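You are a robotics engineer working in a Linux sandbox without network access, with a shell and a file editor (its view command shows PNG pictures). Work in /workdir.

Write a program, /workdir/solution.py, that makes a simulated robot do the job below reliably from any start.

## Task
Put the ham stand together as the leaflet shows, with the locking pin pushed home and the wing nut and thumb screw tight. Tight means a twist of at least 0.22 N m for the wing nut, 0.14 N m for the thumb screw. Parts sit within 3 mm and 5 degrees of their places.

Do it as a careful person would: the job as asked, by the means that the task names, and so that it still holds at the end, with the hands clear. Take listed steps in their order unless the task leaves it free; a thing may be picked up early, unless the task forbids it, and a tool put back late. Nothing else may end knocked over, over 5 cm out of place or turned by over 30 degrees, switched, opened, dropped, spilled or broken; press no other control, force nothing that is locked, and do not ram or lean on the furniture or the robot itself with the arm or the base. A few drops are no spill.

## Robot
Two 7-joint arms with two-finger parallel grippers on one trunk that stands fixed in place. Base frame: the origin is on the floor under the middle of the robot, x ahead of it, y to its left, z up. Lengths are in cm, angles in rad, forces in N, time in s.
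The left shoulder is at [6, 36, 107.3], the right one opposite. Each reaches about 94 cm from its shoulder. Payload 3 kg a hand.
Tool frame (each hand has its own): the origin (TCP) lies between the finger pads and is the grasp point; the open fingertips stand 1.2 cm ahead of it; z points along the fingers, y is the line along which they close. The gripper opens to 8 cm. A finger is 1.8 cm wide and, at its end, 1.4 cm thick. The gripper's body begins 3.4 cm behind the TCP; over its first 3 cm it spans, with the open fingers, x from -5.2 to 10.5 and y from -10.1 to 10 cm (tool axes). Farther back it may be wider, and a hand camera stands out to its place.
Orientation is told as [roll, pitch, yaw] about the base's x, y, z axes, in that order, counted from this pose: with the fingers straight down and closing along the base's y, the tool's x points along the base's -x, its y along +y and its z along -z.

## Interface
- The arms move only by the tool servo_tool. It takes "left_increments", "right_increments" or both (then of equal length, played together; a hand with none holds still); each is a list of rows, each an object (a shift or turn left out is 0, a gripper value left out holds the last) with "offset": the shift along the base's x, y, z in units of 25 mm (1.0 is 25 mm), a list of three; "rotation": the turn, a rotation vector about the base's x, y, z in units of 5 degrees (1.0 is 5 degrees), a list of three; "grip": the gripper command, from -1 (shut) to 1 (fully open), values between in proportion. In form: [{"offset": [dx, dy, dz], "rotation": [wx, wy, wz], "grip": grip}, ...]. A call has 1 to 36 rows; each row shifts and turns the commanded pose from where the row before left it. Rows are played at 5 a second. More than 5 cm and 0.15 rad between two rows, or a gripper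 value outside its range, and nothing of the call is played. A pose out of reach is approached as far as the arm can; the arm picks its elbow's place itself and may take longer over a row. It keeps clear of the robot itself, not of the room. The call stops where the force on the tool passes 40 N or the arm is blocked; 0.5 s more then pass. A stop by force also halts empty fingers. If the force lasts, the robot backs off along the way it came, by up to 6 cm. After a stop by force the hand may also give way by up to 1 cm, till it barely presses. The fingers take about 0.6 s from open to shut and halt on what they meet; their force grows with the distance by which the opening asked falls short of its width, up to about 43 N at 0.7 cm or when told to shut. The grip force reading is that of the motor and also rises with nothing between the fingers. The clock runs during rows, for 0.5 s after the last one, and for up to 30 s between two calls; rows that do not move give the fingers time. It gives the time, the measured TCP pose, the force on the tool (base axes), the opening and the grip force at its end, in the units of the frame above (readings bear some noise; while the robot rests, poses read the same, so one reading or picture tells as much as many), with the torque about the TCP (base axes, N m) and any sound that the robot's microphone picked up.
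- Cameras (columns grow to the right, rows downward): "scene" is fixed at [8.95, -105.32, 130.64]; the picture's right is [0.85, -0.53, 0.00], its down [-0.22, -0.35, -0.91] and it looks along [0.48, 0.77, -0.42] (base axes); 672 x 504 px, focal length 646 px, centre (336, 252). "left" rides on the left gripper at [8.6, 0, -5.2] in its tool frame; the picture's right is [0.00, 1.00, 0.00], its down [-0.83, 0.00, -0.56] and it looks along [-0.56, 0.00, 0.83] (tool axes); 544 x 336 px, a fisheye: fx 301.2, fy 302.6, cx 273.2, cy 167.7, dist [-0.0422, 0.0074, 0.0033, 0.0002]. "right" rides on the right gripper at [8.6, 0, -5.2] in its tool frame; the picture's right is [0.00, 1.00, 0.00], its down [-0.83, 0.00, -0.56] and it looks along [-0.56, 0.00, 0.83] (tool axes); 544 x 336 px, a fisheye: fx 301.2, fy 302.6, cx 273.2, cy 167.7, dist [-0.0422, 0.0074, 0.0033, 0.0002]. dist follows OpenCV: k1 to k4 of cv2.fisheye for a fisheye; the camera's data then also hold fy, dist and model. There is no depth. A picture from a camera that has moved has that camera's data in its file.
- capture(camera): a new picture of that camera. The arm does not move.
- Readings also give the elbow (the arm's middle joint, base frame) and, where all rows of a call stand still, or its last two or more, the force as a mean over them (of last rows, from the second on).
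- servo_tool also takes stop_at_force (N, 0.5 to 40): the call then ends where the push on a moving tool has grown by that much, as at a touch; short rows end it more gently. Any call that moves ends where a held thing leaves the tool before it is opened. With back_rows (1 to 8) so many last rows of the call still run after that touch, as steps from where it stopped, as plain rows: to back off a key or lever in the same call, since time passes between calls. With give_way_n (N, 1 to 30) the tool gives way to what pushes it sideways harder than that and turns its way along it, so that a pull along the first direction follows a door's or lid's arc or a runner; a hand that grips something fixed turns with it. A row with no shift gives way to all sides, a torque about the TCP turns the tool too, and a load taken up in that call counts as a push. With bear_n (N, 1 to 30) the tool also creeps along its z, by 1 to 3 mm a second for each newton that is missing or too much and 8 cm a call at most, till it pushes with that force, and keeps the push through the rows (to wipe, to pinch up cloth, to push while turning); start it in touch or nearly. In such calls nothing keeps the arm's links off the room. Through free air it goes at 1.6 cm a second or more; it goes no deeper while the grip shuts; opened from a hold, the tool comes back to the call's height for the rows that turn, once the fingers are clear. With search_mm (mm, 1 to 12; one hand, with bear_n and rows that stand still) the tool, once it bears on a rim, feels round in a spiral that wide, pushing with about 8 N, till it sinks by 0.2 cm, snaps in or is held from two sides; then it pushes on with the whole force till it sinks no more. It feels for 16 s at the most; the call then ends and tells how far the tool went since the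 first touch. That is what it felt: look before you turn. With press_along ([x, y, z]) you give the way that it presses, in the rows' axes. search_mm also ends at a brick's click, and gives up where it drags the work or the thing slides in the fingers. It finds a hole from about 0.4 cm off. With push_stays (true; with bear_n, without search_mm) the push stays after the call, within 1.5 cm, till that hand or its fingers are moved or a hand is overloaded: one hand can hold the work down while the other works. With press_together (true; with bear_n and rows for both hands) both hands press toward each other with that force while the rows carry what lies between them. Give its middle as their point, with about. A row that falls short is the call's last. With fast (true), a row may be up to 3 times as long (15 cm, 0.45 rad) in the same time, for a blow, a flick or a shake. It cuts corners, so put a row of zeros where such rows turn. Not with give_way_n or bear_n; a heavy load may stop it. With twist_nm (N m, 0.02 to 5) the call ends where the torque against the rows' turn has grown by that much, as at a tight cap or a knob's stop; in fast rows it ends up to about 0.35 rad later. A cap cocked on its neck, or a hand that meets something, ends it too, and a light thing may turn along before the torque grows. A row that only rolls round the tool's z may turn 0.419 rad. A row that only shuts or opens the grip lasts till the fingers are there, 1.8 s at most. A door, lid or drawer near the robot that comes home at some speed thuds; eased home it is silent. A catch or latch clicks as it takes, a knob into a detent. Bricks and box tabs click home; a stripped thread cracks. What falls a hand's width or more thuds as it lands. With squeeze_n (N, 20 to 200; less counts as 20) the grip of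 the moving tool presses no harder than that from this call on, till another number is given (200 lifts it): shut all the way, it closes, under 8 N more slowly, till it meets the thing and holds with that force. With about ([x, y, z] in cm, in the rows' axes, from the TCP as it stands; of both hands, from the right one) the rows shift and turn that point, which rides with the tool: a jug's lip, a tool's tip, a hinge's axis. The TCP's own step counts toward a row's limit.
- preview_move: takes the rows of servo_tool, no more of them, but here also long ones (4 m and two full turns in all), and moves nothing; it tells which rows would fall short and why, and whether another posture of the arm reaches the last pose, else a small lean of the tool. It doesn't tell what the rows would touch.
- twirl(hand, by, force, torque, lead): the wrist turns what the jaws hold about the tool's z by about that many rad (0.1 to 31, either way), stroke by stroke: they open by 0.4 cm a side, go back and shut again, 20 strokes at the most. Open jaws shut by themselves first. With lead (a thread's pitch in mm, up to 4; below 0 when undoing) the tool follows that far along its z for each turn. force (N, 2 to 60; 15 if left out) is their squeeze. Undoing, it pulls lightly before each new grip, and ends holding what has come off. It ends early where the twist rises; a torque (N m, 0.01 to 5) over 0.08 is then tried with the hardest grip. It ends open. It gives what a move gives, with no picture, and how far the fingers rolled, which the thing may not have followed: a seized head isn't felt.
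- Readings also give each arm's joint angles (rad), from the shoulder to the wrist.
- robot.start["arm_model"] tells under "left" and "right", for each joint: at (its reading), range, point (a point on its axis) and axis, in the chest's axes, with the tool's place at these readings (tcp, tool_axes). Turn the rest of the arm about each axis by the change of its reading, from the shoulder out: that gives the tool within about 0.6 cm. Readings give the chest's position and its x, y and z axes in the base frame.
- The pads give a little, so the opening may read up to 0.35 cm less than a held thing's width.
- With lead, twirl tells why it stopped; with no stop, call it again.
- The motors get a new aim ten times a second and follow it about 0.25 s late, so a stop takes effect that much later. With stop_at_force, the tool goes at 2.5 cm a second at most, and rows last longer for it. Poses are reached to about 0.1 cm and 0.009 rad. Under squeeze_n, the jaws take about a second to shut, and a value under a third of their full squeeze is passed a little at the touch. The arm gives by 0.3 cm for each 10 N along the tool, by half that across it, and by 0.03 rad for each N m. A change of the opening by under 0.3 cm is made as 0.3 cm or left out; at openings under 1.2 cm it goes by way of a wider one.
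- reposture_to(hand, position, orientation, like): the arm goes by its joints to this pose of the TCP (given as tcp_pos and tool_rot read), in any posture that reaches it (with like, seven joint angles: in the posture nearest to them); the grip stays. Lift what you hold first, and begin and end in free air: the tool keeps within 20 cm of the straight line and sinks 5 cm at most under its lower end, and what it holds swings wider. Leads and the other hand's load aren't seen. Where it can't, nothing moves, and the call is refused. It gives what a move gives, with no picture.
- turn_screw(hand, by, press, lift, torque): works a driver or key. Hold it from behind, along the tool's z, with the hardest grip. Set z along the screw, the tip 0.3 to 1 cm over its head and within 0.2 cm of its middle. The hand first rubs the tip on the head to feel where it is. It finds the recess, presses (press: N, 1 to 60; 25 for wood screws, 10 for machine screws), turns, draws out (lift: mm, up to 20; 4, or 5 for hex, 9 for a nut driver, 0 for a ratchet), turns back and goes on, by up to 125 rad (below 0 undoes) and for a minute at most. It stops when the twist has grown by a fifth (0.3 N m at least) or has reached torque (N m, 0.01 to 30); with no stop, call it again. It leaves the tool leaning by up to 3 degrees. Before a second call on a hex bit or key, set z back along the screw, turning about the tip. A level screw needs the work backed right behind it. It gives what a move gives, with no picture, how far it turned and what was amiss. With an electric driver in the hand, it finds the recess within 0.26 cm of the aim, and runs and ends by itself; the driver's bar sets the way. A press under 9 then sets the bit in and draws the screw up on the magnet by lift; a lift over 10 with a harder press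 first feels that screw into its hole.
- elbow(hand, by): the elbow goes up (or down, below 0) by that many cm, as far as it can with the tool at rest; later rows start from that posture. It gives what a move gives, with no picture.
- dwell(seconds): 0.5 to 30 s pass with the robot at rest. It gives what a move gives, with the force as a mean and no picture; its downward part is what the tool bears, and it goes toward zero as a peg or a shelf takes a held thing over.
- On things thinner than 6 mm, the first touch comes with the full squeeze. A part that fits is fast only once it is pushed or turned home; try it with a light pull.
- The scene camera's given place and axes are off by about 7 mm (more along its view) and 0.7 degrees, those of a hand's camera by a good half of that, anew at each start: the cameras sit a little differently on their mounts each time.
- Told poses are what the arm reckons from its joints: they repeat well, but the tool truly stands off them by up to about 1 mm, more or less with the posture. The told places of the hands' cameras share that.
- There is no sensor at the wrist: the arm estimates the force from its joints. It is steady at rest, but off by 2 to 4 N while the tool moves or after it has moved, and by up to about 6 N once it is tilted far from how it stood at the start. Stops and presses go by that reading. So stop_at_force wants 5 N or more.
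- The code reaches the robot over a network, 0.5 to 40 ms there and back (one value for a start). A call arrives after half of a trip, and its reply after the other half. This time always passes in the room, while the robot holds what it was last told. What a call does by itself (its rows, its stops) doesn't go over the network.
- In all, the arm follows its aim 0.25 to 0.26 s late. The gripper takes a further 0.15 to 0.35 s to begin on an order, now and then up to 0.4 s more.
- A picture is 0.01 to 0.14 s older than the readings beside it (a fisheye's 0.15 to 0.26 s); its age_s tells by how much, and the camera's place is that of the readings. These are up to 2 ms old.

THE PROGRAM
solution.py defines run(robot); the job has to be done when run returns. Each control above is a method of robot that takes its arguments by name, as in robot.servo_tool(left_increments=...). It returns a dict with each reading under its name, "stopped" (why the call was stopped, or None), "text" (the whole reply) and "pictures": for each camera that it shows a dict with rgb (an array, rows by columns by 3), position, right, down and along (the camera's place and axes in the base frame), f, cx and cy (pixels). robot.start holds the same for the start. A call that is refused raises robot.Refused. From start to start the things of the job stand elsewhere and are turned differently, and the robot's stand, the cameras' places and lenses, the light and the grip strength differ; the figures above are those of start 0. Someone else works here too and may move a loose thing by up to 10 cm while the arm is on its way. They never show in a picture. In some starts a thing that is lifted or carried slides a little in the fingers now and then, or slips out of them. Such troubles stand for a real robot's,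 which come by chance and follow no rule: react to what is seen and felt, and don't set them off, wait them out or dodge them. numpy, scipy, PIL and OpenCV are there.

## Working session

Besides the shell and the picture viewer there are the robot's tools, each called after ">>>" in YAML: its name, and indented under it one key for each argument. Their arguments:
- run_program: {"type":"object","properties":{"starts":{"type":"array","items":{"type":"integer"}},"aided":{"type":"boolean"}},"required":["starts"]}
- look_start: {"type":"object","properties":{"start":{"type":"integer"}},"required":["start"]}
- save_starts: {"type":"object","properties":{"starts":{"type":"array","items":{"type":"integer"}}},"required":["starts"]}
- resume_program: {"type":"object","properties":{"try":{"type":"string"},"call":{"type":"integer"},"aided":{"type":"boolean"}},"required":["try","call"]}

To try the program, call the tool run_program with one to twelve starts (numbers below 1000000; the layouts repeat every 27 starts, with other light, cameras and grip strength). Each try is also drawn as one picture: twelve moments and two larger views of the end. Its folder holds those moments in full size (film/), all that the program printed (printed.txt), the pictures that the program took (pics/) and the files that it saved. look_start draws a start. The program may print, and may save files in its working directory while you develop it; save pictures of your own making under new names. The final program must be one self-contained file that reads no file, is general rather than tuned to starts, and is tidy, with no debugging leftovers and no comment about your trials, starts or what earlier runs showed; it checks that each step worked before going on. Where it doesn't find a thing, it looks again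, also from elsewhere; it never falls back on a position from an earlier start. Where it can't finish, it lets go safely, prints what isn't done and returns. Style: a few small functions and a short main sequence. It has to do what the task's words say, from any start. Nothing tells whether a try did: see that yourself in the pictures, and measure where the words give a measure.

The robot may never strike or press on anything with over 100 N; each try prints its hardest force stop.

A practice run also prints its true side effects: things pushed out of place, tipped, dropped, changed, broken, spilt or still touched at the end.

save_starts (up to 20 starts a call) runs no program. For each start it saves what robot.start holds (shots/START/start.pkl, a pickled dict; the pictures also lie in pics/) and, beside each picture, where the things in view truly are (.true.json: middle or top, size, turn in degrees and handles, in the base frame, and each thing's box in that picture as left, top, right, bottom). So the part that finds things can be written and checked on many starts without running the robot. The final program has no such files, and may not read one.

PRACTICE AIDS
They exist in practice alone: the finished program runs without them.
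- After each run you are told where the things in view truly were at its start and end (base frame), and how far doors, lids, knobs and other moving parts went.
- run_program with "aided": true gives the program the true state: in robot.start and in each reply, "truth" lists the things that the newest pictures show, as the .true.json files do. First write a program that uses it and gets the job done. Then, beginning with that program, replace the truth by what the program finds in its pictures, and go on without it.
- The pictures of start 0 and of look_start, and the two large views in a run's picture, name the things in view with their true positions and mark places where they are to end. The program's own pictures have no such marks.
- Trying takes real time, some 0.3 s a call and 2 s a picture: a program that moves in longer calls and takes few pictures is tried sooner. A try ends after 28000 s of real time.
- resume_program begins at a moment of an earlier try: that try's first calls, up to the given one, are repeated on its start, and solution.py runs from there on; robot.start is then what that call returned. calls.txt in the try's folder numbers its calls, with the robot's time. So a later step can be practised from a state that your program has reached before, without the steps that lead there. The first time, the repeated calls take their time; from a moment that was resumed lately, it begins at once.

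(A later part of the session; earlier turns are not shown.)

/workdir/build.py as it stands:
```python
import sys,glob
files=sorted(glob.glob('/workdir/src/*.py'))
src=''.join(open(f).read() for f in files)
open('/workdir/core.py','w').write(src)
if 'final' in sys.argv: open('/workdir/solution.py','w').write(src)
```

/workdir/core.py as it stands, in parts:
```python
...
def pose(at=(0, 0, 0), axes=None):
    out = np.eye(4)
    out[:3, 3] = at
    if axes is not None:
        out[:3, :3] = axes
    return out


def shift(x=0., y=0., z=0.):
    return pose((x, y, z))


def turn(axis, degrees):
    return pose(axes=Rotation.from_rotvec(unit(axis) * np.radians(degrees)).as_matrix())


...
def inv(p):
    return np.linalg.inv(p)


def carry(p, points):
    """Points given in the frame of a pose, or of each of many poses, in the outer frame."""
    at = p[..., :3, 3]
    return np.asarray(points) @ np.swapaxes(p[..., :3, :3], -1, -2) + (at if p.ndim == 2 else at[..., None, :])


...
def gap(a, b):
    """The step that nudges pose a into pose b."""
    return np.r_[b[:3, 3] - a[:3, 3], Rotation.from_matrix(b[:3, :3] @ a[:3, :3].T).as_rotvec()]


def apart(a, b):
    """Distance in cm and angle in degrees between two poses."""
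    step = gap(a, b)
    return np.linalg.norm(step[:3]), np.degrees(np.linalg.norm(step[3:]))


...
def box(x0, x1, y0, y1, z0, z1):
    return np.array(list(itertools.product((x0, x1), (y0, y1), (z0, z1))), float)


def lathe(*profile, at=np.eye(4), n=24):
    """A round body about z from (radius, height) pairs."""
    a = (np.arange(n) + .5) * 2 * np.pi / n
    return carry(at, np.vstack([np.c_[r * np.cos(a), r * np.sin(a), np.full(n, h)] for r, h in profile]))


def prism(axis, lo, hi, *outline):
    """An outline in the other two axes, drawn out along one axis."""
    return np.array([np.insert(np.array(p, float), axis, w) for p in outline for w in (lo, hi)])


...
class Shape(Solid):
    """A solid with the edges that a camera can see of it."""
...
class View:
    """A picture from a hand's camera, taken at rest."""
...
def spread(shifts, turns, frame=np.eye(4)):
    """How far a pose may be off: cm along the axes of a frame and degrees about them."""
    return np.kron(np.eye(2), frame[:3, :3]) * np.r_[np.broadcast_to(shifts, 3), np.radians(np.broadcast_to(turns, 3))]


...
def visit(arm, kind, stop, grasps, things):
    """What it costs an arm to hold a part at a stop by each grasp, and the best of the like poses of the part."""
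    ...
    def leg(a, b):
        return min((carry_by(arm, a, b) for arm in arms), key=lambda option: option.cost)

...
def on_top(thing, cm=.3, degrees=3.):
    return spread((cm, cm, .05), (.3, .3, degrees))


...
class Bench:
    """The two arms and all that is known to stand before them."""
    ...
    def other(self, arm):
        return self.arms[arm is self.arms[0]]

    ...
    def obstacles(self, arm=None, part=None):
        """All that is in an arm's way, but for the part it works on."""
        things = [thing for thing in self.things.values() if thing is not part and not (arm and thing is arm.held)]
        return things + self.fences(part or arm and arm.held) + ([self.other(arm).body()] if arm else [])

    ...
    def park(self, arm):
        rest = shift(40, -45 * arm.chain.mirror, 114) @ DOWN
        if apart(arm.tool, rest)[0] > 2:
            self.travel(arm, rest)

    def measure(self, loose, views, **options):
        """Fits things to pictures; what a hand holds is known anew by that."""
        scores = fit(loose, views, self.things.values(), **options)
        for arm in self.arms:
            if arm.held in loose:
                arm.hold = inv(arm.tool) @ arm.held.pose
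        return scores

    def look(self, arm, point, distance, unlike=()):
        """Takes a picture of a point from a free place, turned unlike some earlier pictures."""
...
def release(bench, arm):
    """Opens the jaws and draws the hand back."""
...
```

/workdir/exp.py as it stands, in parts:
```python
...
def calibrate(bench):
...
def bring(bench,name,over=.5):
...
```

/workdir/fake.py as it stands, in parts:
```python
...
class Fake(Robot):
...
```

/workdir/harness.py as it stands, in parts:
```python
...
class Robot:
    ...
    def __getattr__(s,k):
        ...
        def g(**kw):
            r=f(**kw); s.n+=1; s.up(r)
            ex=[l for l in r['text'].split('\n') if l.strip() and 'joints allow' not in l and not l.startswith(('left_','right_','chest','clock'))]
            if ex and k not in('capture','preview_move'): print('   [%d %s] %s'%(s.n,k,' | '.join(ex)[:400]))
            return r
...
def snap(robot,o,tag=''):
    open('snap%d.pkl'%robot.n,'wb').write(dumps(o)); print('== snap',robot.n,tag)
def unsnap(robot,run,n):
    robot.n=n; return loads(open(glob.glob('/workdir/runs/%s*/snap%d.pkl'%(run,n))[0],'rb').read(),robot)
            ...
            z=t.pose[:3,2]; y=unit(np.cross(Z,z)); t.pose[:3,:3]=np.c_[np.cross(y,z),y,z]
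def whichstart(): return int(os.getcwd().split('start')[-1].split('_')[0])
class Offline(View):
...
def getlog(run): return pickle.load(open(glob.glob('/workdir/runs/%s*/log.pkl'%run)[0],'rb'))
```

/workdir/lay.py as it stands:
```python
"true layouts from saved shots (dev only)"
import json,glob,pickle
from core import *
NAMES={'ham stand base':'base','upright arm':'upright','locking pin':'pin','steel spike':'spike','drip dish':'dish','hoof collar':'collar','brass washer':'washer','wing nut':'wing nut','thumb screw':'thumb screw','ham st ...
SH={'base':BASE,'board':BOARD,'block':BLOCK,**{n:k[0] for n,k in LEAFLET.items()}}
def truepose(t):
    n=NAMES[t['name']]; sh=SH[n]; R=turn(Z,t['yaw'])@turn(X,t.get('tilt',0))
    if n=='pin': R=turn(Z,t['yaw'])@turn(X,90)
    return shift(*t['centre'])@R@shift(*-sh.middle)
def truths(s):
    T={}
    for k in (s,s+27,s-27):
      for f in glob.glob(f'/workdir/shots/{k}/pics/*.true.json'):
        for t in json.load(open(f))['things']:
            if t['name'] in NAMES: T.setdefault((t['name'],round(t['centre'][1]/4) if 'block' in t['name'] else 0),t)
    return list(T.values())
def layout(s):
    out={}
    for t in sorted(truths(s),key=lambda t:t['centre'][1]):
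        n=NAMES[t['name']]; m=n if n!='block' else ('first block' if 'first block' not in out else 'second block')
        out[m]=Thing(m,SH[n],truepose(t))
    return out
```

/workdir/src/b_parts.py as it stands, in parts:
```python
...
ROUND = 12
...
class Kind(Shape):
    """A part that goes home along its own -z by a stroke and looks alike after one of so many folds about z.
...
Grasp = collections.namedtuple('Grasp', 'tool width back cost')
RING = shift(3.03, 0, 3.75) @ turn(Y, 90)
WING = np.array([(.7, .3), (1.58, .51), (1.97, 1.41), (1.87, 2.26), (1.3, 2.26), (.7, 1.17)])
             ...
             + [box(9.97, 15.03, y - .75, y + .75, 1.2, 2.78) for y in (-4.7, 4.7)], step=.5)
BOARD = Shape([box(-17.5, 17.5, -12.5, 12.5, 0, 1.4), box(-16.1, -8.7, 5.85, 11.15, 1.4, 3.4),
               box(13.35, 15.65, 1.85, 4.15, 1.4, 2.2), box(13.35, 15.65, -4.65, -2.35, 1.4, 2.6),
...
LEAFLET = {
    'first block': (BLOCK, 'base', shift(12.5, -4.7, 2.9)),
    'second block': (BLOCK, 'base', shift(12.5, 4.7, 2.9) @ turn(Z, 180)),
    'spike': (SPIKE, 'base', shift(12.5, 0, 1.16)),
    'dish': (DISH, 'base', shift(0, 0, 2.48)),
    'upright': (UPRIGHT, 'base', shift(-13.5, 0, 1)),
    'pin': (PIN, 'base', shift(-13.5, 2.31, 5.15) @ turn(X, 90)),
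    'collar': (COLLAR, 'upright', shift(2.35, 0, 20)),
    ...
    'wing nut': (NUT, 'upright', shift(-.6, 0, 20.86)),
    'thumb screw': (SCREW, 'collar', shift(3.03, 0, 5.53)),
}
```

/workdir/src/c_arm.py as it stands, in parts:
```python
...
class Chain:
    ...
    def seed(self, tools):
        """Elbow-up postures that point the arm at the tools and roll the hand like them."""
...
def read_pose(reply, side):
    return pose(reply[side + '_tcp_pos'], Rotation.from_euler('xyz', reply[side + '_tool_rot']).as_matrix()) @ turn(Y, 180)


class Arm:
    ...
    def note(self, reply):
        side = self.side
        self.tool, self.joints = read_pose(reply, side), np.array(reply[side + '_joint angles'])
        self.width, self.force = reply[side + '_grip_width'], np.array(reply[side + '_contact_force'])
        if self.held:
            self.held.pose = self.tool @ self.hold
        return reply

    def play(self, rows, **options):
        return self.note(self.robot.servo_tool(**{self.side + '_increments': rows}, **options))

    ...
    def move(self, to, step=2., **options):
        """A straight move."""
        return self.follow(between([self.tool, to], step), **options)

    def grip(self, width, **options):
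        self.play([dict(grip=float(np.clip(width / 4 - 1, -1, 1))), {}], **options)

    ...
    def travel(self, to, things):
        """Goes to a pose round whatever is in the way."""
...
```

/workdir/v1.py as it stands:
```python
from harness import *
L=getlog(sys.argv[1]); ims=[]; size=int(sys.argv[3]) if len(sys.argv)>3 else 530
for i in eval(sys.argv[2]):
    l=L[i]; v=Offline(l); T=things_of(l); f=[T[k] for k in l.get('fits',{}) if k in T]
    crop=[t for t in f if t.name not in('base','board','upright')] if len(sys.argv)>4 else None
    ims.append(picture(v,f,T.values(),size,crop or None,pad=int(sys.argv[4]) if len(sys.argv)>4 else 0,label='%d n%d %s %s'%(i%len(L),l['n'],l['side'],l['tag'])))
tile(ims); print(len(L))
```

View /tmp/a.png

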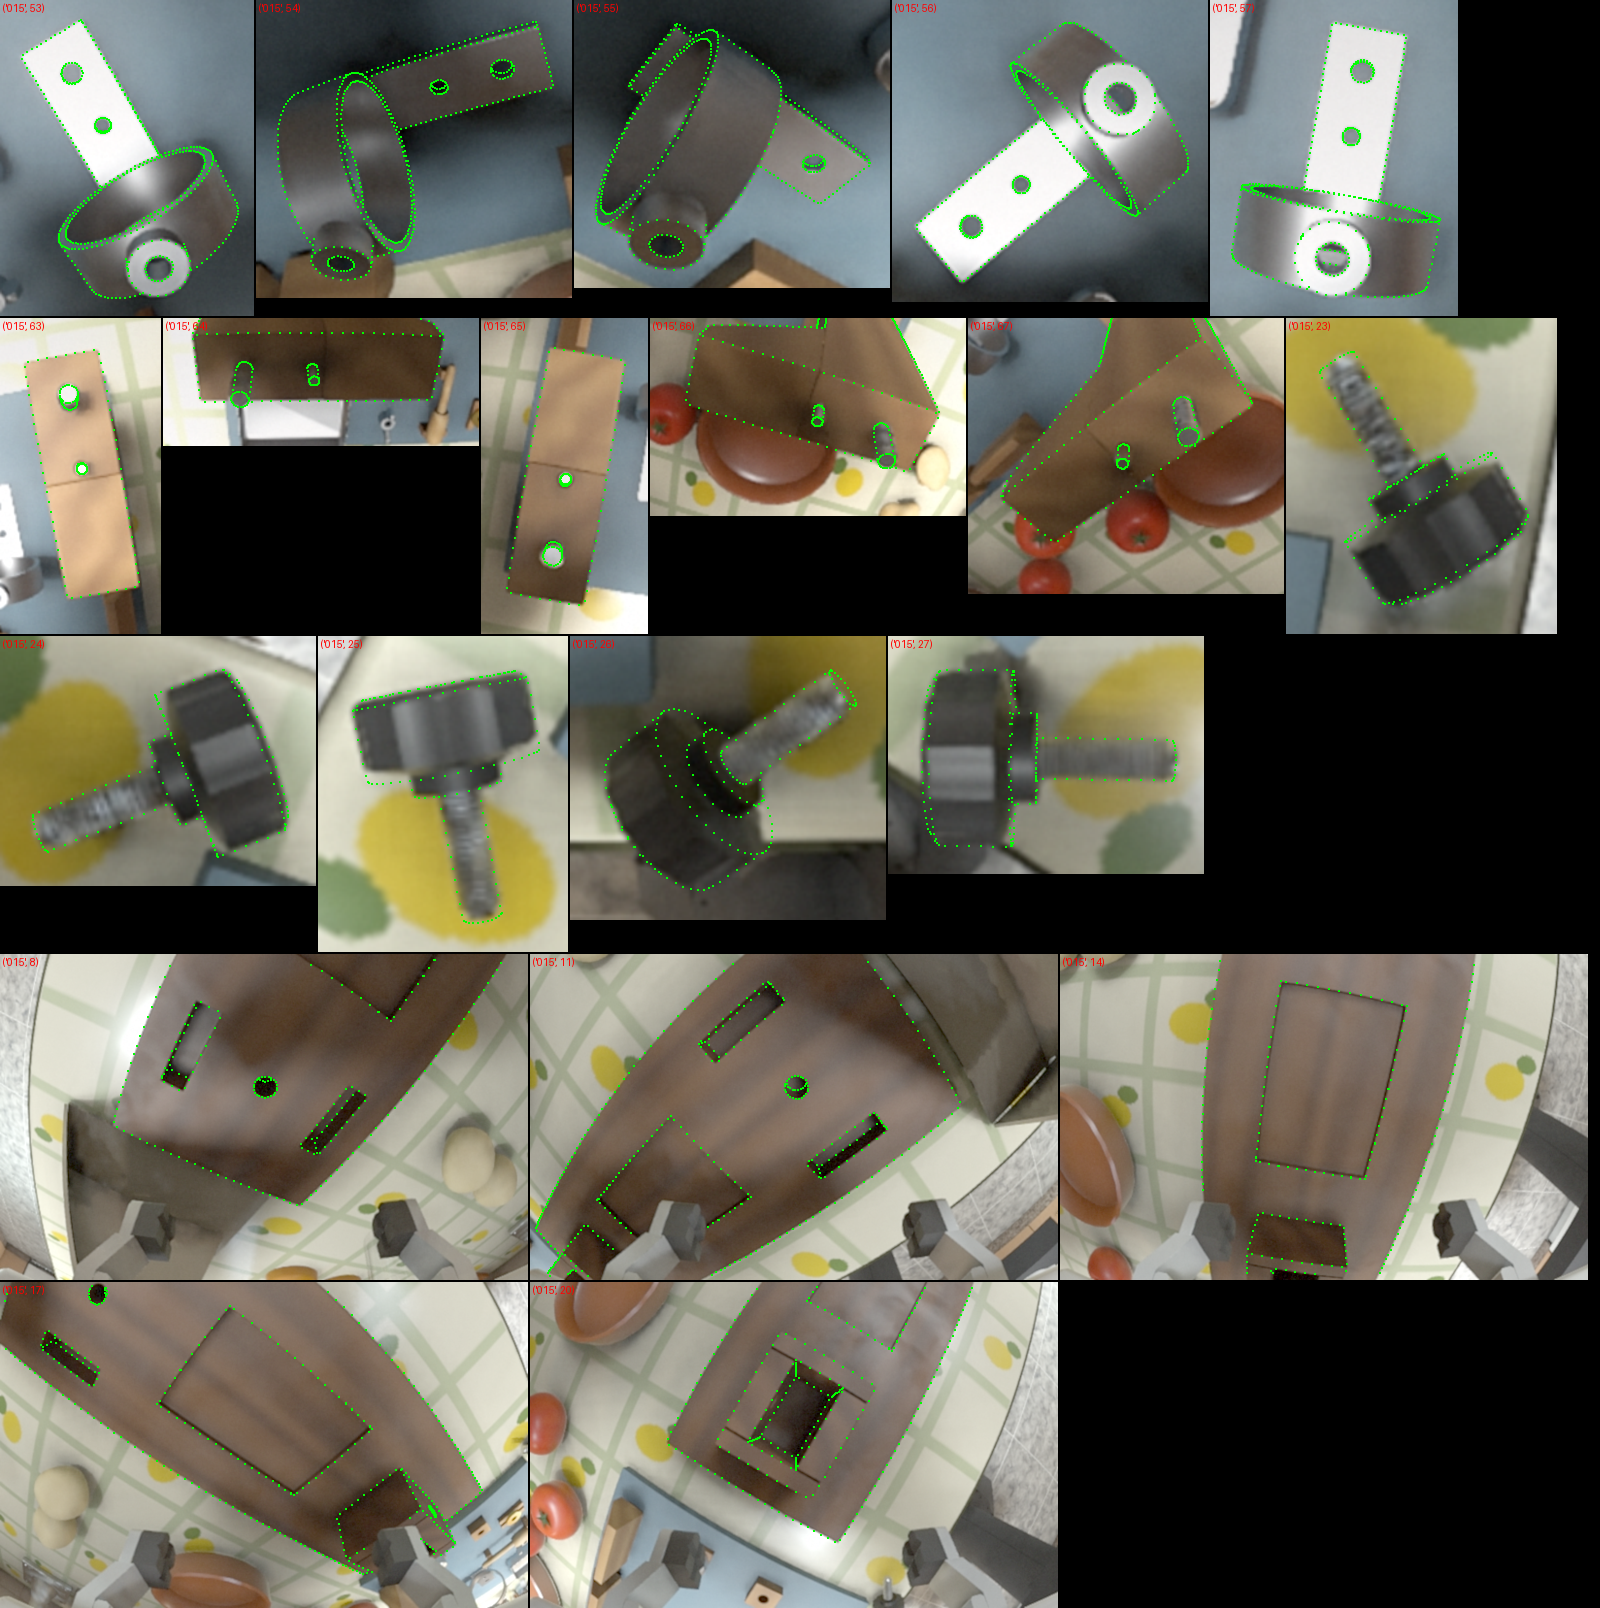

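```bash
cd /workdir; python - <<'E'
s=open('src/b_parts.py').read()
a=s.index("RING = shift"); b=s.index("BOARD = Shape")
s=s[:a]+'''RING = shift(3.05, 0, 3.72) @ turn(Y, 90)
WING = np.array([(.7, .25), (1.6, .47), (1.96, 1.38), (1.84, 2.28), (1.33, 2.28), (.7, 1.24)])


def tray(x, y, r, z):
    """A flat rectangle with rounded corners."""
    return np.vstack([lathe((r, z), at=shift(a * (x - r), b * (y - r)), n=16) for a in (1, -1) for b in (1, -1)])


BLOCK = Kind([prism(0, -3, 3, (-1.18, 0), (1.41, 0), (1.41, 1.2), (-.38, 4.53), (-1.18, 4.53)), box(-2.48, 2.48, -.69, .69, -1.55, 0)],
             stroke=1.65, pinches=[((0, -.6, 3.7), X, 6, .3), ((0, -.4, 3), X, 6, 0), ((0, -.1, 1.8), X, 6, 0), ((0, .115, .9), Y, 2.6, .5)])
SPIKE = Kind([lathe((.54, 0), (.54, 1.6)), lathe((1.19, 1.6), (1.19, 2.8), (.5, 3.1)), lathe((.5, 3.1), (.15, 4.6))],
             fold=ROUND, stroke=1.6, pinches=[((0, 0, 2.55), Y, 2.36, 0)], step=.15)
DISH = Kind([np.vstack([tray(5.48, 3.48, .75, 2), tray(5.35, 3.35, .65, 0)])], [np.vstack([tray(5.38, 3.38, .7, 2), tray(5.08, 3.05, .45, .12)])],
            fold=2, stroke=.3, pinches=[((0, 0, 1.3), Y, 7, 0), ((3, 0, 1.3), Y, 7, .5), ((-3, 0, 1.3), Y, 7, .5)], step=.3)
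UPRIGHT = Kind([box(-2.5, 2.5, -1.5, 1.5, 0, 20), prism(1, -1.5, 1.5, (2.5, 14.07), (7.2, 18.67), (7.2, 20), (2.5, 20)),
                lathe((.31, 20), (.31, 22.13), at=shift(-.6)), lathe((.2, 20), (.2, 20.95), at=shift(2))],
               [lathe((.52, -1.5), (.52, 1.5), at=shift(z=4.2) @ turn(X, 90))], stroke=6, step=.3,
               pinches=[((x, 0, z), Y, 3, 0) for x, z in ((1, 18.8), (-1, 18.8), (4, 18.8), (-1, 15), (-1, 11))]
               + [((0, 0, z), X, 5, 0) for z in (12.5, 9.5)] + [((0, 0, z), X, 5, 1) for z in (6, 2.5)])
PIN = Kind([lathe((.27, 0), (.435, .45), (.435, 5.46)), lathe((.8, 5.46), (.99, 6.3), (.99, 9.27), (.64, 9.7))],
           fold=ROUND, stroke=5.5, pinches=[((0, 0, 7), Y, 1.96, 0)])
COLLAR = Kind([box(-4.75, 4.75, -1.5, 1.5, 0, .4), lathe((3.31, -1.1), (3.31, 1.1), at=RING, n=48), lathe((.96, 6.8), (.96, 7.9), at=shift(3.05))],
              [lathe((.455, 0), (.455, .4), at=shift(-2.95)), lathe((.35, 0), (.35, .4), at=shift(-.35)),
               lathe((3, -1.1), (3, 1.1), at=RING, n=48), lathe((.43, 6.3), (.43, 7.9), at=shift(3.05))],
              stroke=2.13, pinches=[((3.05, 0, 6.7), X, 2.2, 0), ((3.05, 3.1, 3.72), X, 2.2, .5), ((3.05, -3.1, 3.72), X, 2.2, .5)])
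WASHER = Kind([lathe((1.225, 0), (1.225, .4))], [lathe((.45, 0), (.45, .4))],
              fold=ROUND, stroke=1.73, pinches=[((0, 0, .5), Y, 2.45, 0)], step=.15)
NUT = Kind([lathe((.91, 0), (.755, 1.22))] + [prism(1, -.17, .17, *WING * (side, 1)) for side in (1, -1)], [lathe((.43, 0), (.43, 1.22))],
           fold=2, stroke=1.33, pinches=[((0, 0, 1.6), X, 3.94, 0), ((0, 0, 1.35), X, 3.94, .1)], step=.12)
SCREW = Kind([lathe((.36, 0), (.36, 2.4)), lathe((.79, 2.4), (.79, 2.8)), lathe((1.5, 2.8), (1.5, 4.08), (1.36, 4.2))],
             fold=ROUND, stroke=2.4, pinches=[((0, 0, 3.55), Y, 2.9, 0)], step=.15)

BASE = Shape([box(-20, 20, -7.49, 7.49, 0, 2.8), box(-17.2, -9.8, -3.125, 3.125, 2.8, 7)],
             [box(-16.17, -10.83, -1.56, 1.56, 1, 7), box(-5.63, 5.63, -3.64, 3.64, 2.55, 2.8),
              lathe((.54, -3.125), (.54, 3.125), at=shift(-13.5, 0, 5.2) @ turn(X, 90)), lathe((.65, .8), (.65, 2.8), at=shift(12.5))]
             + [box(9.94, 15.06, y - .76, y + .76, 1.1, 2.8) for y in (-4.7, 4.7)], step=.5)
'''+s[b:]
s=s.replace("shift(12.5, -4.7, 2.9)","shift(12.5, -4.7, 2.83)").replace("shift(12.5, 4.7, 2.9)","shift(12.5, 4.7, 2.83)").replace("shift(12.5, 0, 1.16)","shift(12.5, 0, 1.2)").replace("shift(0, 0, 2.48)","shift(0, 0, 2.5)")
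s=s.replace("shift(-13.5, 2.31, 5.15)","shift(-13.5, 2.33, 5.2)").replace("20.46","20.4").replace("20.86","20.8").replace("shift(3.03, 0, 5.53)","shift(3.05, 0, 5.5)")
open('src/b_parts.py','w').write(s)
E
python build.py
cat >> exp.py <<'E'
def rel(goal,part): g=inv(goal)@part.pose; return np.r_[g[:3,3],np.degrees(gap(np.eye(4),g)[3:])].round(2)
def settle(arm,to):
    for _ in range(5):
        arm.move(to,step=.4)
        if np.linalg.norm((inv(to)@arm.tool)[:3,3])<.045: break
def feel(arm,goal,n=8,mm=3,**k):
    arm.play([{}]*2,bear_n=n,search_mm=mm,press_along=list(-goal[:3,2]),**k)
def seat(bench,arm,goal,deep=.25):
    part=arm.held; at=lambda z:goal@shift(z=z)@inv(arm.hold)
    settle(arm,at(part.shape.stroke+.2)); print(' over',rel(goal,part),arm.force)
    st=arm.move(at(-.1),step=.2,stop_at_force=6); print(' seat',bool(st),rel(goal,part),arm.force)
    if rel(goal,part)[2]>part.shape.stroke-deep:
        feel(arm,goal); print(' felt',rel(goal,part),arm.force)
    View(arm)
def done(bench,arm,goal):
    part=arm.held; part.pose=goal; release(bench,arm)
    sc=bench.measure({part:spread(.2,2)},[View(arm)]); print(' after',part.name,sc,rel(goal,part)); snap(arm.robot,bench,part.name)
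def simple(bench,name):
    arm,goal=bring(bench,name); seat(bench,arm,goal); done(bench,arm,goal)
E
cat > solution.py <<'E'
import sys; sys.path.insert(0,'/workdir')
from exp import *
@main
def run(robot):
    bench=Bench(robot); seed(bench,whichstart()); CUR['bench']=bench; T=bench.things
    calibrate(bench)
    simple(bench,'upright')
    arm,goal=bring(bench,'pin'); part=arm.held; snap(robot,bench,'pin hover'); seat(bench,arm,goal); snap(robot,bench,'pin in')
    for n in (5,8):
        arm.play([{}]*8,bear_n=n,press_along=list(-goal[:3,2])); b=T['base'].pose; print(n,rel(goal,part),arm.force,bench.measure({T['base']:on_top(0)},[View(arm)]),gap(b,T['base'].pose))
    done(bench,arm,goal)
    simple(bench,'collar'); simple(bench,'washer')
    arm,goal=bring(bench,'wing nut'); snap(robot,bench,'nut hover')
E
cat > t13.py <<'E'
from fake import *
import exp,contextlib
_pick=exp.pick
def pick(bench,leg,part): leg.arm.robot.want=leg.grasp.width; _pick(bench,leg,part)
exp.pick=pick; exp.snap=lambda*a:0
src=open('solution.py').read().replace('@main','').replace('whichstart()',sys.argv[1]); g={}; exec(src,g); g['run'](Fake(int(sys.argv[1])%27))
E
time python t13.py 10 | tail -5
```

```text
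 after washer [0.5] [-0.  0.  0.  0.  0.  0.]
 pick wing nut left [0.5] [0. 0. 0. 0. 0. 0.]
 held None 3.86 [0.5] [ 0. -0.  0.  0. -0.  0.]
 hover [0.5 0.5] [-0.  0.  0.  0. -0. -0.] [0. 0. 0. 0. 0. 0.]
 hover [0.5 0.5] [-0. -0.  0. -0. -0.  0.] [0. 0. 0. 0. 0. 0.]
real	0m18.803s
user	0m18.083s
sys	0m0.433s
```

>>> run_program:
  starts: [37]
  aided: true

```text
start 37: the program ran to its end; ended at 267 s after 171 calls; force stops 0; side effects: ham nut is still touched; picture: runs/016_start37/film.png
truly, at the start (base frame, cm): ham stand base middle [72.8, -15.0, 83.5], turned -91.0 degrees; upright arm middle [80.0, 37.1, 92.4], turned -90.0 degrees; locking pin middle [65.7, 22.0, 83.2], turned -90.0 degrees; cradle block middle [81.4, 22.5, 83.6], turned -90.0 degrees; cradle block middle [81.4, 14.5, 83.6], turned -90.0 degrees; steel spike middle [74.5, 12.5, 82.9], turned -90.0 degrees; drip dish middle [63.7, 37.5, 82.4], turned -90.0 degrees; hoof collar middle [72.0, 31.5, 85.3], turned -90.0 degrees; brass washer middle [63.5, 16.2, 82.4], turned -90.0 degrees; wing nut middle [63.0, 27.5, 82.5], turned 0.0 degrees; thumb screw middle [58.0, 7.9, 81.5], turned -147.0 degrees; ham stand parts board middle [71.5, 27.0, 81.7], turned -90.0 degrees; coffee pot middle [69.0, 58.0, 90.0], turned -40.0 degrees; ball of churro dough middle [90.8, -24.7, 82.2], turned 180.0 degrees
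truly, at the end (base frame, cm): ham stand base middle [73.1, -15.0, 83.5], turned -91.0 degrees; upright arm middle [73.3, -3.8, 92.0], turned -91.0 degrees; locking pin middle [66.0, -1.3, 85.0], turned -92.0 degrees; cradle block middle [81.4, 22.5, 83.6], turned -90.0 degrees; cradle block middle [81.4, 14.5, 83.6], turned -90.0 degrees; steel spike middle [74.5, 12.5, 82.9], turned -90.0 degrees; drip dish middle [63.7, 37.5, 82.4], turned -90.0 degrees; hoof collar middle [73.4, -3.8, 104.9], turned -91.0 degrees; brass washer middle [73.4, -0.8, 101.7], turned -1.0 degrees; wing nut middle [73.4, -1.0, 104.8], turned 178.0 degrees; thumb screw middle [58.0, 7.9, 81.5], turned -147.0 degrees; small clay dish middle [95.0, -5.0, 81.8], turned 180.0 degrees; ripe tomato middle [89.7, 18.0, 82.4], turned -150.0 degrees; ripe tomato middle [95.2, 11.1, 82.5], turned 180.0 degrees; ball of churro dough middle [90.8, -24.7, 82.2], turned 180.0 degrees; ham stand parts board middle [71.5, 27.0, 81.7], turned -90.0 degrees
ver [0.2  0.49] [ 0.024 -0.013  0.043  0.001  0.012  0.004] [ 0.281 -0.034  0.011 -0.003  0.001 -0.005]
 hover [0.21 0.45] [ 0.007 -0.012  0.002  0.     0.001  0.003] [ 0.109  0.111 -0.017 -0.    -0.003 -0.012]
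== snap 77 pin hover
 over [ 0.01 -0.04  5.74 -0.03 -0.18  0.03] [-5.7  3.2 -0.1]
   [83 servo_tool] stopped in row 3 (right hand): the force on the tool changed by as much as was asked; the commanded pose now lies on the row's line, as far along as the tool got
 seat True [ 0.   -0.34  5.05 -0.58 -0.18  0.08] [0.2 1.4 0.5]
== snap 85 pin in
5 [-0.05 -0.27  4.99 -0.63  0.23 -0.31] [-4.3  0.4  0.4] [0.431] [ 0.172 -0.062  0.018  0.002  0.002  0.019]
8 [-0.08 -0.24  4.8  -0.66  0.23 -0.26] [-6.7 -0.1  1.8] [0.439] [-0.179 -0.102 -0.001 -0.     0.001 -0.01 ]
 after pin [0.129] [-0.04  0.04  0.   -0.19  0.23 -0.  ]
== snap 95 pin
 pick collar left [0.53] [-0.05  0.06  0.07 -0.    0.    0.01]
 held None 2.18 [0.48] [ 0.025  0.03  -0.056  0.    -0.003  0.005]
 hover [0.5  0.18] [-0.047  0.01   0.013 -0.002 -0.001  0.002] [ 0.068  0.033  0.009 -0.002  0.005 -0.001]
 hover [0.49 0.43] [-0.009 -0.006 -0.001  0.001 -0.003  0.001] [ 0.207 -0.03  -0.003 -0.002  0.006 -0.009]
 over [ 0.03 -0.06  2.26  0.41 -0.13  0.26] [-0.9  1.1 -1.9]
 seat False [-0.05  0.16  0.09  0.12  0.49 -0.32] [0.3 0.2 1.7]
 after collar [0.55] [-0.05  0.06  0.05  0.77  0.48 -0.22]
== snap 126 collar
 pick washer left [0.56] [-0.15  0.02  0.    0.    0.   -0.  ]
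 held None 2.38 [0.44] [-0.03   0.003 -0.027 -0.    -0.001  0.   ]
 hover [0.45 0.39] [ 0.002  0.003 -0.003  0.001 -0.    -0.001] [ 0.045  0.001  0.039  0.003 -0.003  0.   ]
 hover [0.5 0.4] [ 0.002  0.001 -0.004  0.001 -0.003 -0.002] [ 0.042 -0.014  0.015  0.001 -0.003 -0.002]
 over [ 0.   -0.01  1.94 -0.16  0.13  0.26] [-1.8  0.6  1.1]
   [147 servo_tool] stopped in row 11 (left hand): the force on the tool changed by as much as was asked; the commanded pose now lies on the row's line, as far along as the tool got
 seat True [-0.   -0.01  0.44 -0.16  0.13  0.26] [-1.6  0.   0.8]
 after washer [0.459] [ 0.03 -0.01 -0.02  0.05  0.18 -0.02]
== snap 153 washer
 pick wing nut left [0.49] [-0.07 -0.07  0.02 -0.    0.   -0.  ]
 held None 3.86 [0.55] [-0.024  0.015 -0.027  0.001 -0.003 -0.001]
 hover [0.55 0.43] [ 0.02   0.008 -0.01   0.002  0.007 -0.003] [-0.013 -0.021 -0.007 -0.005 -0.     0.   ]
 hover [0.47 0.42] [-0.01   0.002 -0.013  0.001  0.003 -0.002] [-0.01   0.009 -0.     0.001 -0.     0.001]
== snap 171 nut hover
real 359s
```

```bash
cd /workdir; sed -i 's/if ex and k not in/ex=[l.replace("the commanded pose now lies on the row'"'"'s line, as far along as the tool got","").replace("the force on the tool changed by as much as was asked","force") for l in ex]\n            if ex and k not in/' harness.py; sed "s/the commanded pose now lies on the row's line, as far along as the tool got//; s/the force on the tool changed by as much as was asked/force/" runs/016*/printed.txt | cut -c1-330
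```

```text
cal [0.55  0.614] [array([ 0.154, -0.21 , -0.652, -0.007, -0.002,  0.002]), array([ 0.243, -0.274, -0.197, -0.001,  0.   ,  0.002])] [-0.051 -0.009 -0.002 -0.    -0.     0.008]
 pick upright left [0.59] [-0.09 -0.08  0.04  0.    0.   -0.  ]
 held None 3.0 [0.53] [ 0.064 -0.047 -0.075  0.003  0.002 -0.002]
 hover [0.42 0.66] [ 0.005 -0.007  0.005  0.001  0.     0.001] [-0.044  0.02  -0.004  0.    -0.001 -0.   ]
 hover [0.42 0.66] [-0.005 -0.005  0.002  0.    -0.     0.   ] [-0.05   0.065 -0.009 -0.    -0.001 -0.002]
 over [ 0.02  0.04  6.17  0.14  0.02 -0.03] [-1.2  0.9 -2.5]
   [52 servo_tool] stopped in row 32 (left hand): force; 
 seat True [ 0.07  0.07  0.05  0.25 -0.09 -0.  ] [-0.9  0.1 -0.4]
 after upright [0.395] [ 0.1   0.1   0.01  0.   -0.09  0.04]
== snap 58 upright
 pick pin right [0.35] [ 0.07 -0.07  0.02 -0.    0.   -0.01]
 held None 1.89 [0.14] [ 0.014 -0.012 -0.01   0.    -0.002  0.003]
 hover [0.2  0.49] [ 0.024 -0.013  0.043  0.001  0.012  0.004] [ 0.281 -0.034  0.011 -0.003  0.001 -0.005]
 hover [0.21 0.45] [ 0.007 -0.012  0.002  0.     0.001  0.003] [ 0.109  0.111 -0.017 -0.    -0.003 -0.012]
== snap 77 pin hover
 over [ 0.01 -0.04  5.74 -0.03 -0.18  0.03] [-5.7  3.2 -0.1]
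   [83 servo_tool] stopped in row 3 (right hand): force; 
 seat True [ 0.   -0.34  5.05 -0.58 -0.18  0.08] [0.2 1.4 0.5]
== snap 85 pin in
5 [-0.05 -0.27  4.99 -0.63  0.23 -0.31] [-4.3  0.4  0.4] [0.431] [ 0.172 -0.062  0.018  0.002  0.002  0.019]
8 [-0.08 -0.24  4.8  -0.66  0.23 -0.26] [-6.7 -0.1  1.8] [0.439] [-0.179 -0.102 -0.001 -0.     0.001 -0.01 ]
 after pin [0.129] [-0.04  0.04  0.   -0.19  0.23 -0.  ]
== snap 95 pin
 pick collar left [0.53] [-0.05  0.06  0.07 -0.    0.    0.01]
 held None 2.18 [0.48] [ 0.025  0.03  -0.056  0.    -0.003  0.005]
 hover [0.5  0.18] [-0.047  0.01   0.013 -0.002 -0.001  0.002] [ 0.068  0.033  0.009 -0.002  0.005 -0.001]
 hover [0.49 0.43] [-0.009 -0.006 -0.001  0.001 -0.003  0.001] [ 0.207 -0.03  -0.003 -0.002  0.006 -0.009]
 over [ 0.03 -0.06  2.26  0.41 -0.13  0.26] [-0.9  1.1 -1.9]
 seat False [-0.05  0.16  0.09  0.12  0.49 -0.32] [0.3 0.2 1.7]
 after collar [0.55] [-0.05  0.06  0.05  0.77  0.48 -0.22]
== snap 126 collar
 pick washer left [0.56] [-0.15  0.02  0.    0.    0.   -0.  ]
 held None 2.38 [0.44] [-0.03   0.003 -0.027 -0.    -0.001  0.   ]
 hover [0.45 0.39] [ 0.002  0.003 -0.003  0.001 -0.    -0.001] [ 0.045  0.001  0.039  0.003 -0.003  0.   ]
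 hover [0.5 0.4] [ 0.002  0.001 -0.004  0.001 -0.003 -0.002] [ 0.042 -0.014  0.015  0.001 -0.003 -0.002]
 over [ 0.   -0.01  1.94 -0.16  0.13  0.26] [-1.8  0.6  1.1]
   [147 servo_tool] stopped in row 11 (left hand): force; 
 seat True [-0.   -0.01  0.44 -0.16  0.13  0.26] [-1.6  0.   0.8]
 after washer [0.459] [ 0.03 -0.01 -0.02  0.05  0.18 -0.02]
== snap 153 washer
 pick wing nut left [0.49] [-0.07 -0.07  0.02 -0.    0.   -0.  ]
 held None 3.86 [0.55] [-0.024  0.015 -0.027  0.001 -0.003 -0.001]
 hover [0.55 0.43] [ 0.02   0.008 -0.01   0.002  0.007 -0.003] [-0.013 -0.021 -0.007 -0.005 -0.     0.   ]
 hover [0.47 0.42] [-0.01   0.002 -0.013  0.001  0.003 -0.002] [-0.01   0.009 -0.     0.001 -0.     0.001]
== snap 171 nut hover
real 359s
```

```bash
cd /workdir; python -c "
from harness import *
for i,l in enumerate(getlog('016')):
  if l['tag']: print(i,l['n'],l['side'][0],l['tag'],l['held'] and 'held',end=' | ')"; python v1.py 016 "[14,17,18,20,21,25,26,31,36]" 530
```

```text
8 35 l upright None | 9 42 l upright held | 10 45 l upright held | 11 48 l upright held | 12 54 l upright held | 13 58 l upright None | 14 63 r pin None | 15 70 r pin held | 16 73 r pin held | 17 76 r pin held | 18 85 r pin held | 19 88 r pin held | 20 91 r pin held | 21 95 r pin None | 22 100 l collar None | 23 107 l collar held | 24 110 l collar held | 25 113 l collar held | 26 122 l collar held | 27 126 l collar None | 28 131 l washer None | 29 138 l washer held | 30 141 l washer held | 31 144 l washer held | 32 149 l washer held | 33 153 l washer None | 34 157 l wing nut None | 35 164 l wing nut held | 36 167 l wing nut held | 37 170 l wing nut held | 38
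```

View /tmp/a.png

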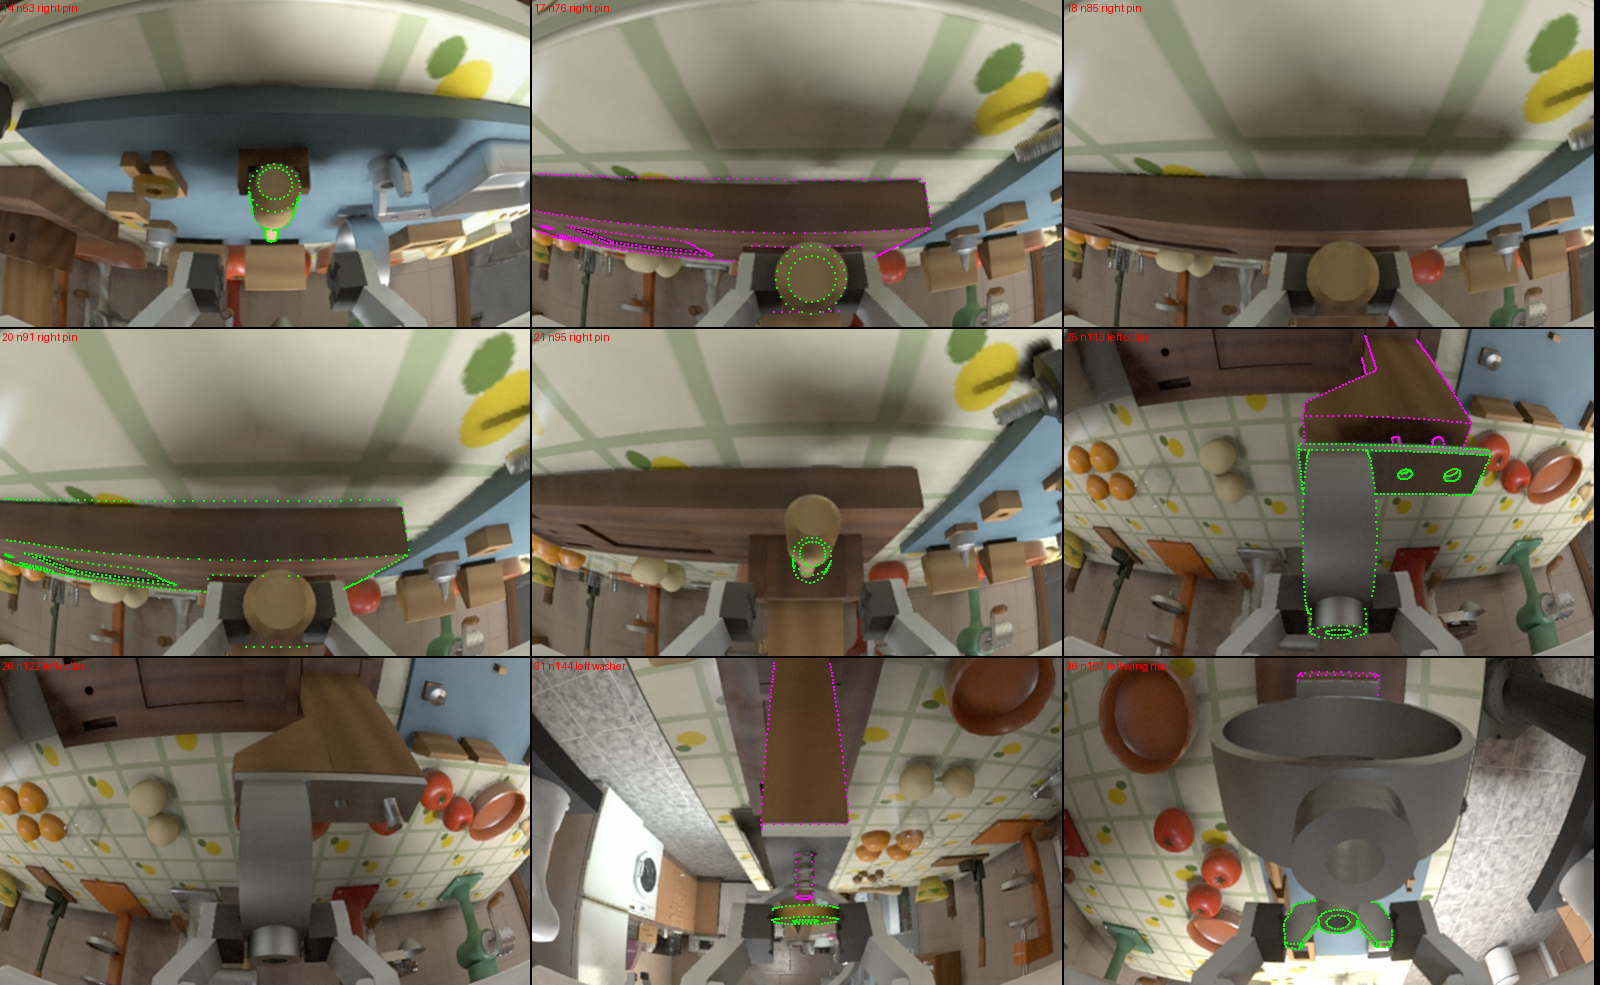

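```bash
cd /workdir; cat >> exp.py <<'E'
def hold_down(bench,arm,n=25):
    up=bench.things['upright']; things=bench.obstacles(arm,up)
    gs=[g for g in UPRIGHT.grasps if g.tool[2,3]>18 and g.tool[0,3]<2]
    costs=visit(arm,UPRIGHT,Stop(up.pose,LIFT,0),gs,things)[0]; g=gs[costs.argmin()]; print(' hold',costs.min(),g.tool[:3,2])
    arm.grip(5); arm.travel(up.pose@g.tool@shift(z=-g.back),things+[up])
    b=up.pose; print(bench.measure({up:spread((.2,.2,.05),.7)},[View(arm)]),gap(b,up.pose))
    arm.move(up.pose@g.tool@shift(z=-g.back)); arm.move(up.pose@g.tool,step=.6); arm.grip(0,squeeze_n=60)
    f=arm.force; a=arm.tool; arm.play([{}]*10,bear_n=n,press_along=[0,0,-1],push_stays=True); print(' pressed',arm.width,f,arm.force,gap(a,arm.tool))
E
cat > solution.py <<'E'
import sys; sys.path.insert(0,'/workdir')
from exp import *
@main
def run(robot):
    bench=unsnap(robot,'016',58); CUR['bench']=bench; T=bench.things
    print(apart(bench.arms[0].tool,read_pose(robot.start,'left')))
    for a in bench.arms: a.note(robot.start)
    arm,goal=bring(bench,'pin'); part=arm.held; o=bench.other(arm)
    bench.look(o,carry(goal,(0,0,6)),20); hold_down(bench,o); View(o)
    at=lambda z:goal@shift(z=z)@inv(arm.hold)
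    settle(arm,at(5.7)); print(' over',rel(goal,part),arm.force); z=5.7
    while z>-.6:
        z-=.45; r=arm.play([dict(offset=list(-goal[:3,2]*.15/2.5))]*3+[{}]*3); o.note(r); print('%.2f'%z,rel(goal,part),arm.force,o.force,o.tool[:3,3])
        if r['stopped']: break
    View(o); View(arm); print(arm.width)
    done(bench,arm,goal); o.grip(5); o.move(o.tool@shift(z=-5)); bench.park(arm)
    print(bench.measure({part:spread(.3,2),T['base']:on_top(0)},[bench.look(o,part.middle,18)]),rel(T['base'].pose@LEAFLET['pin'][2],part))
E
sed -i "s/exp.pick=pick; exp.snap=lambda\*a:0/exp.pick=pick; exp.snap=lambda*a:0\nif ':' in sys.argv[1]:\n    rb,bn=fromsnap(sys.argv[1].split(':')[0],int(sys.argv[1].split(':')[1])); exp.unsnap=lambda*a:bn; rb.start={**rb.start,**rb.s}\nelse: rb=Fake(int(sys.argv[1])%27)/; s/g\['run'\](Fake.*/g['run'](rb)/" t13.py; python t13.py 016:58 | cut -c1-150 | grep -v '^[0-9]'
```

```text
(np.float64(0.0), np.float64(3.6004454158008986e-10))
 pick pin right [0.5] [0. 0. 0. 0. 0. 0.]
 held None 1.88 [0.5] [0. 0. 0. 0. 0. 0.]
 hover [0.5 0.5] [ 0. -0. -0. -0. -0.  0.] [0. 0. 0. 0. 0. 0.]
 hover [0.5 0.5] [ 0. -0.  0. -0.  0.  0.] [0. 0. 0. 0. 0. 0.]
 hold 0.3522876350515227 [ 0.  0. -1.]
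[0.5] [0. 0. 0. 0. 0. 0.]
 pressed 1.88 [0. 0. 0.] [0. 0. 0.] [ 0. -0. -0. -0.  0. -0.]
 over [-0.  -0.   5.7 -0.  -0.  -0. ] [0. 0. 0.]
-0.15 [-0.   -0.   -0.15 -0.   -0.   -0.  ] [0. 0. 0.] [0. 0. 0.] [ 72.877  -0.501 100.194]
-0.60 [-0.  -0.  -0.6 -0.  -0.  -0. ] [0. 0. 0.] [0. 0. 0.] [ 72.877  -0.501 100.194]
 after pin [0.5] [ 0. -0. -0. -0. -0. -0.]
[0.5 0.5] [ 0.  0. -0.  0.  0. 90.]
```

>>> resume_program:
  try: "016_start37"
  call: 58
  aided: true

```text
start 37: the program ran to its end; ended at 213 s after 65 calls; force stops 0; side effects: none; picture: runs/017_start37/film.png
truly, at the start (base frame, cm): ham stand base middle [72.8, -15.0, 83.5], turned -91.0 degrees; upright arm middle [80.0, 37.1, 92.4], turned -90.0 degrees; locking pin middle [65.7, 22.0, 83.2], turned -90.0 degrees; cradle block middle [81.4, 22.5, 83.6], turned -90.0 degrees; cradle block middle [81.4, 14.5, 83.6], turned -90.0 degrees; steel spike middle [74.5, 12.5, 82.9], turned -90.0 degrees; drip dish middle [63.7, 37.5, 82.4], turned -90.0 degrees; hoof collar middle [72.0, 31.5, 85.3], turned -90.0 degrees; brass washer middle [63.5, 16.2, 82.4], turned -90.0 degrees; wing nut middle [63.0, 27.5, 82.5], turned 0.0 degrees; thumb screw middle [58.0, 7.9, 81.5], turned -147.0 degrees; ham stand parts board middle [71.5, 27.0, 81.7], turned -90.0 degrees; coffee pot middle [69.0, 58.0, 90.0], turned -40.0 degrees; ball of churro dough middle [90.8, -24.7, 82.2], turned 180.0 degrees
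truly, at the end (base frame, cm): ham stand base middle [72.8, -15.0, 83.5], turned -91.0 degrees; upright arm middle [73.0, -3.9, 92.0], turned -91.0 degrees; locking pin middle [69.8, -1.4, 85.1], turned -92.0 degrees; cradle block middle [81.4, 22.5, 83.6], turned -90.0 degrees; cradle block middle [81.4, 14.5, 83.6], turned -90.0 degrees; steel spike middle [74.5, 12.5, 82.9], turned -90.0 degrees; drip dish middle [63.7, 37.5, 82.4], turned -90.0 degrees; hoof collar middle [72.0, 31.5, 85.3], turned -90.0 degrees; brass washer middle [63.5, 16.2, 82.4], turned -90.0 degrees; wing nut middle [63.0, 27.5, 82.5], turned 0.0 degrees; thumb screw middle [58.0, 7.9, 81.5], turned -147.0 degrees; small clay dish middle [95.0, -5.0, 81.8], turned 180.0 degrees; ham stand parts board middle [71.5, 27.0, 81.7], turned -90.0 degrees; ripe tomato middle [89.7, 18.0, 82.4], turned -150.0 degrees; ripe tomato middle [95.2, 11.1, 82.5], turned 180.0 degrees; ball of churro dough middle [90.8, -24.7, 82.2], turned 180.0 degrees
(np.float64(0.02449489742783588), np.float64(0.0))
 pick pin right [0.39] [-0.22  0.    0.02 -0.   -0.   -0.  ]
 held None 1.89 [0.31] [ 0.062 -0.044 -0.008  0.002  0.003  0.012]
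 hover [0.29 0.44] [ 0.025 -0.002 -0.     0.     0.002  0.   ] [ 0.213 -0.042  0.009 -0.002 -0.001 -0.015]
 hover [0.31 0.46] [ 0.015  0.001 -0.    -0.     0.001 -0.   ] [ 0.116  0.074 -0.001 -0.    -0.     0.005]
 hold 0.3522876350515227 [ 0.  0. -1.]
[0.432] [-0.085 -0.026 -0.     0.     0.006  0.001]
 pressed 3.0 [-1.1  0.6 -0.5] [-5.7  3.3 24.7] [ 0.01   0.    -0.01  -0.003 -0.005 -0.002]
 over [-0.06 -0.01  5.7  -0.11  0.2   0.19] [-7.  -4.   2.3]
5.25 [-0.06 -0.01  5.33  0.    0.32  0.19] [-10.5  -5.4   2.9] [-4.8  3.3 24.4] [ 72.96  -0.44 100.17]
4.80 [-0.09  0.02  4.93  0.    0.32  0.19] [-13.5  -5.4   1.3] [-4.5  3.3 24. ] [ 72.96  -0.44 100.17]
4.35 [-0.09  0.03  4.54  0.    0.32  0.19] [-14.3  -5.3   2.2] [-4.3  3.  24.3] [ 72.97  -0.44 100.17]
3.90 [-0.11  0.01  4.09 -0.05  0.32  0.29] [-11.9  -7.5   2.5] [-4.3  3.2 24. ] [ 72.97  -0.44 100.16]
3.45 [-0.1  -0.01  3.65 -0.17  0.32  0.29] [-11.4  -6.5   1.8] [-4.1  3.2 23.7] [ 72.97  -0.44 100.16]
3.00 [-0.08  0.    3.14  0.06  0.31  0.29] [-12.   -6.7   1. ] [-4.3  3.3 24.4] [ 72.98  -0.44 100.16]
2.55 [-0.09 -0.05  2.65 -0.05  0.32  0.29] [-11.9  -6.2   2.6] [-3.7  3.3 23. ] [ 72.98  -0.44 100.16]
2.10 [-0.11 -0.06  2.22 -0.11  0.31  0.39] [-12.3  -7.2   2. ] [-3.6  3.3 23.6] [ 72.99  -0.44 100.16]
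1.65 [-0.12 -0.04  1.8  -0.05  0.32  0.29] [-15.4  -8.4   1.6] [-3.5  3.1 24.3] [ 72.99  -0.44 100.15]
1.20 [-0.13 -0.05  1.4   0.    0.43  0.39] [-12.7  -9.1   3.2] [-2.6  3.1 22.7] [ 73.    -0.45 100.16]
0.75 [-0.09 -0.03  1.17  0.06  0.2   0.29] [-12.9  -8.3   1.7] [-3.1  3.  24.3] [ 73.    -0.45 100.16]
0.30 [-0.09 -0.03  1.15  0.06  0.2   0.29] [-12.3  -8.3   1.8] [-3.7  4.5 24.6] [ 73.01  -0.45 100.15]
-0.15 [-0.09 -0.03  1.13  0.06  0.2   0.29] [-11.6  -8.    1.4] [-3.2  4.5 24.2] [ 73.01  -0.45 100.15]
-0.60 [-0.1  -0.02  1.11  0.06  0.2   0.29] [-11.2  -7.9   1.5] [-3.1  4.5 23.3] [ 73.01  -0.45 100.15]
1.9
 after pin [0.169] [-0.03 -0.09  0.03 -0.21  0.    0.01]
== snap 117 pin
[0.234 0.392] [-0.01  0.   -0.26 -0.19 -0.45 90.22]
real 182s
```

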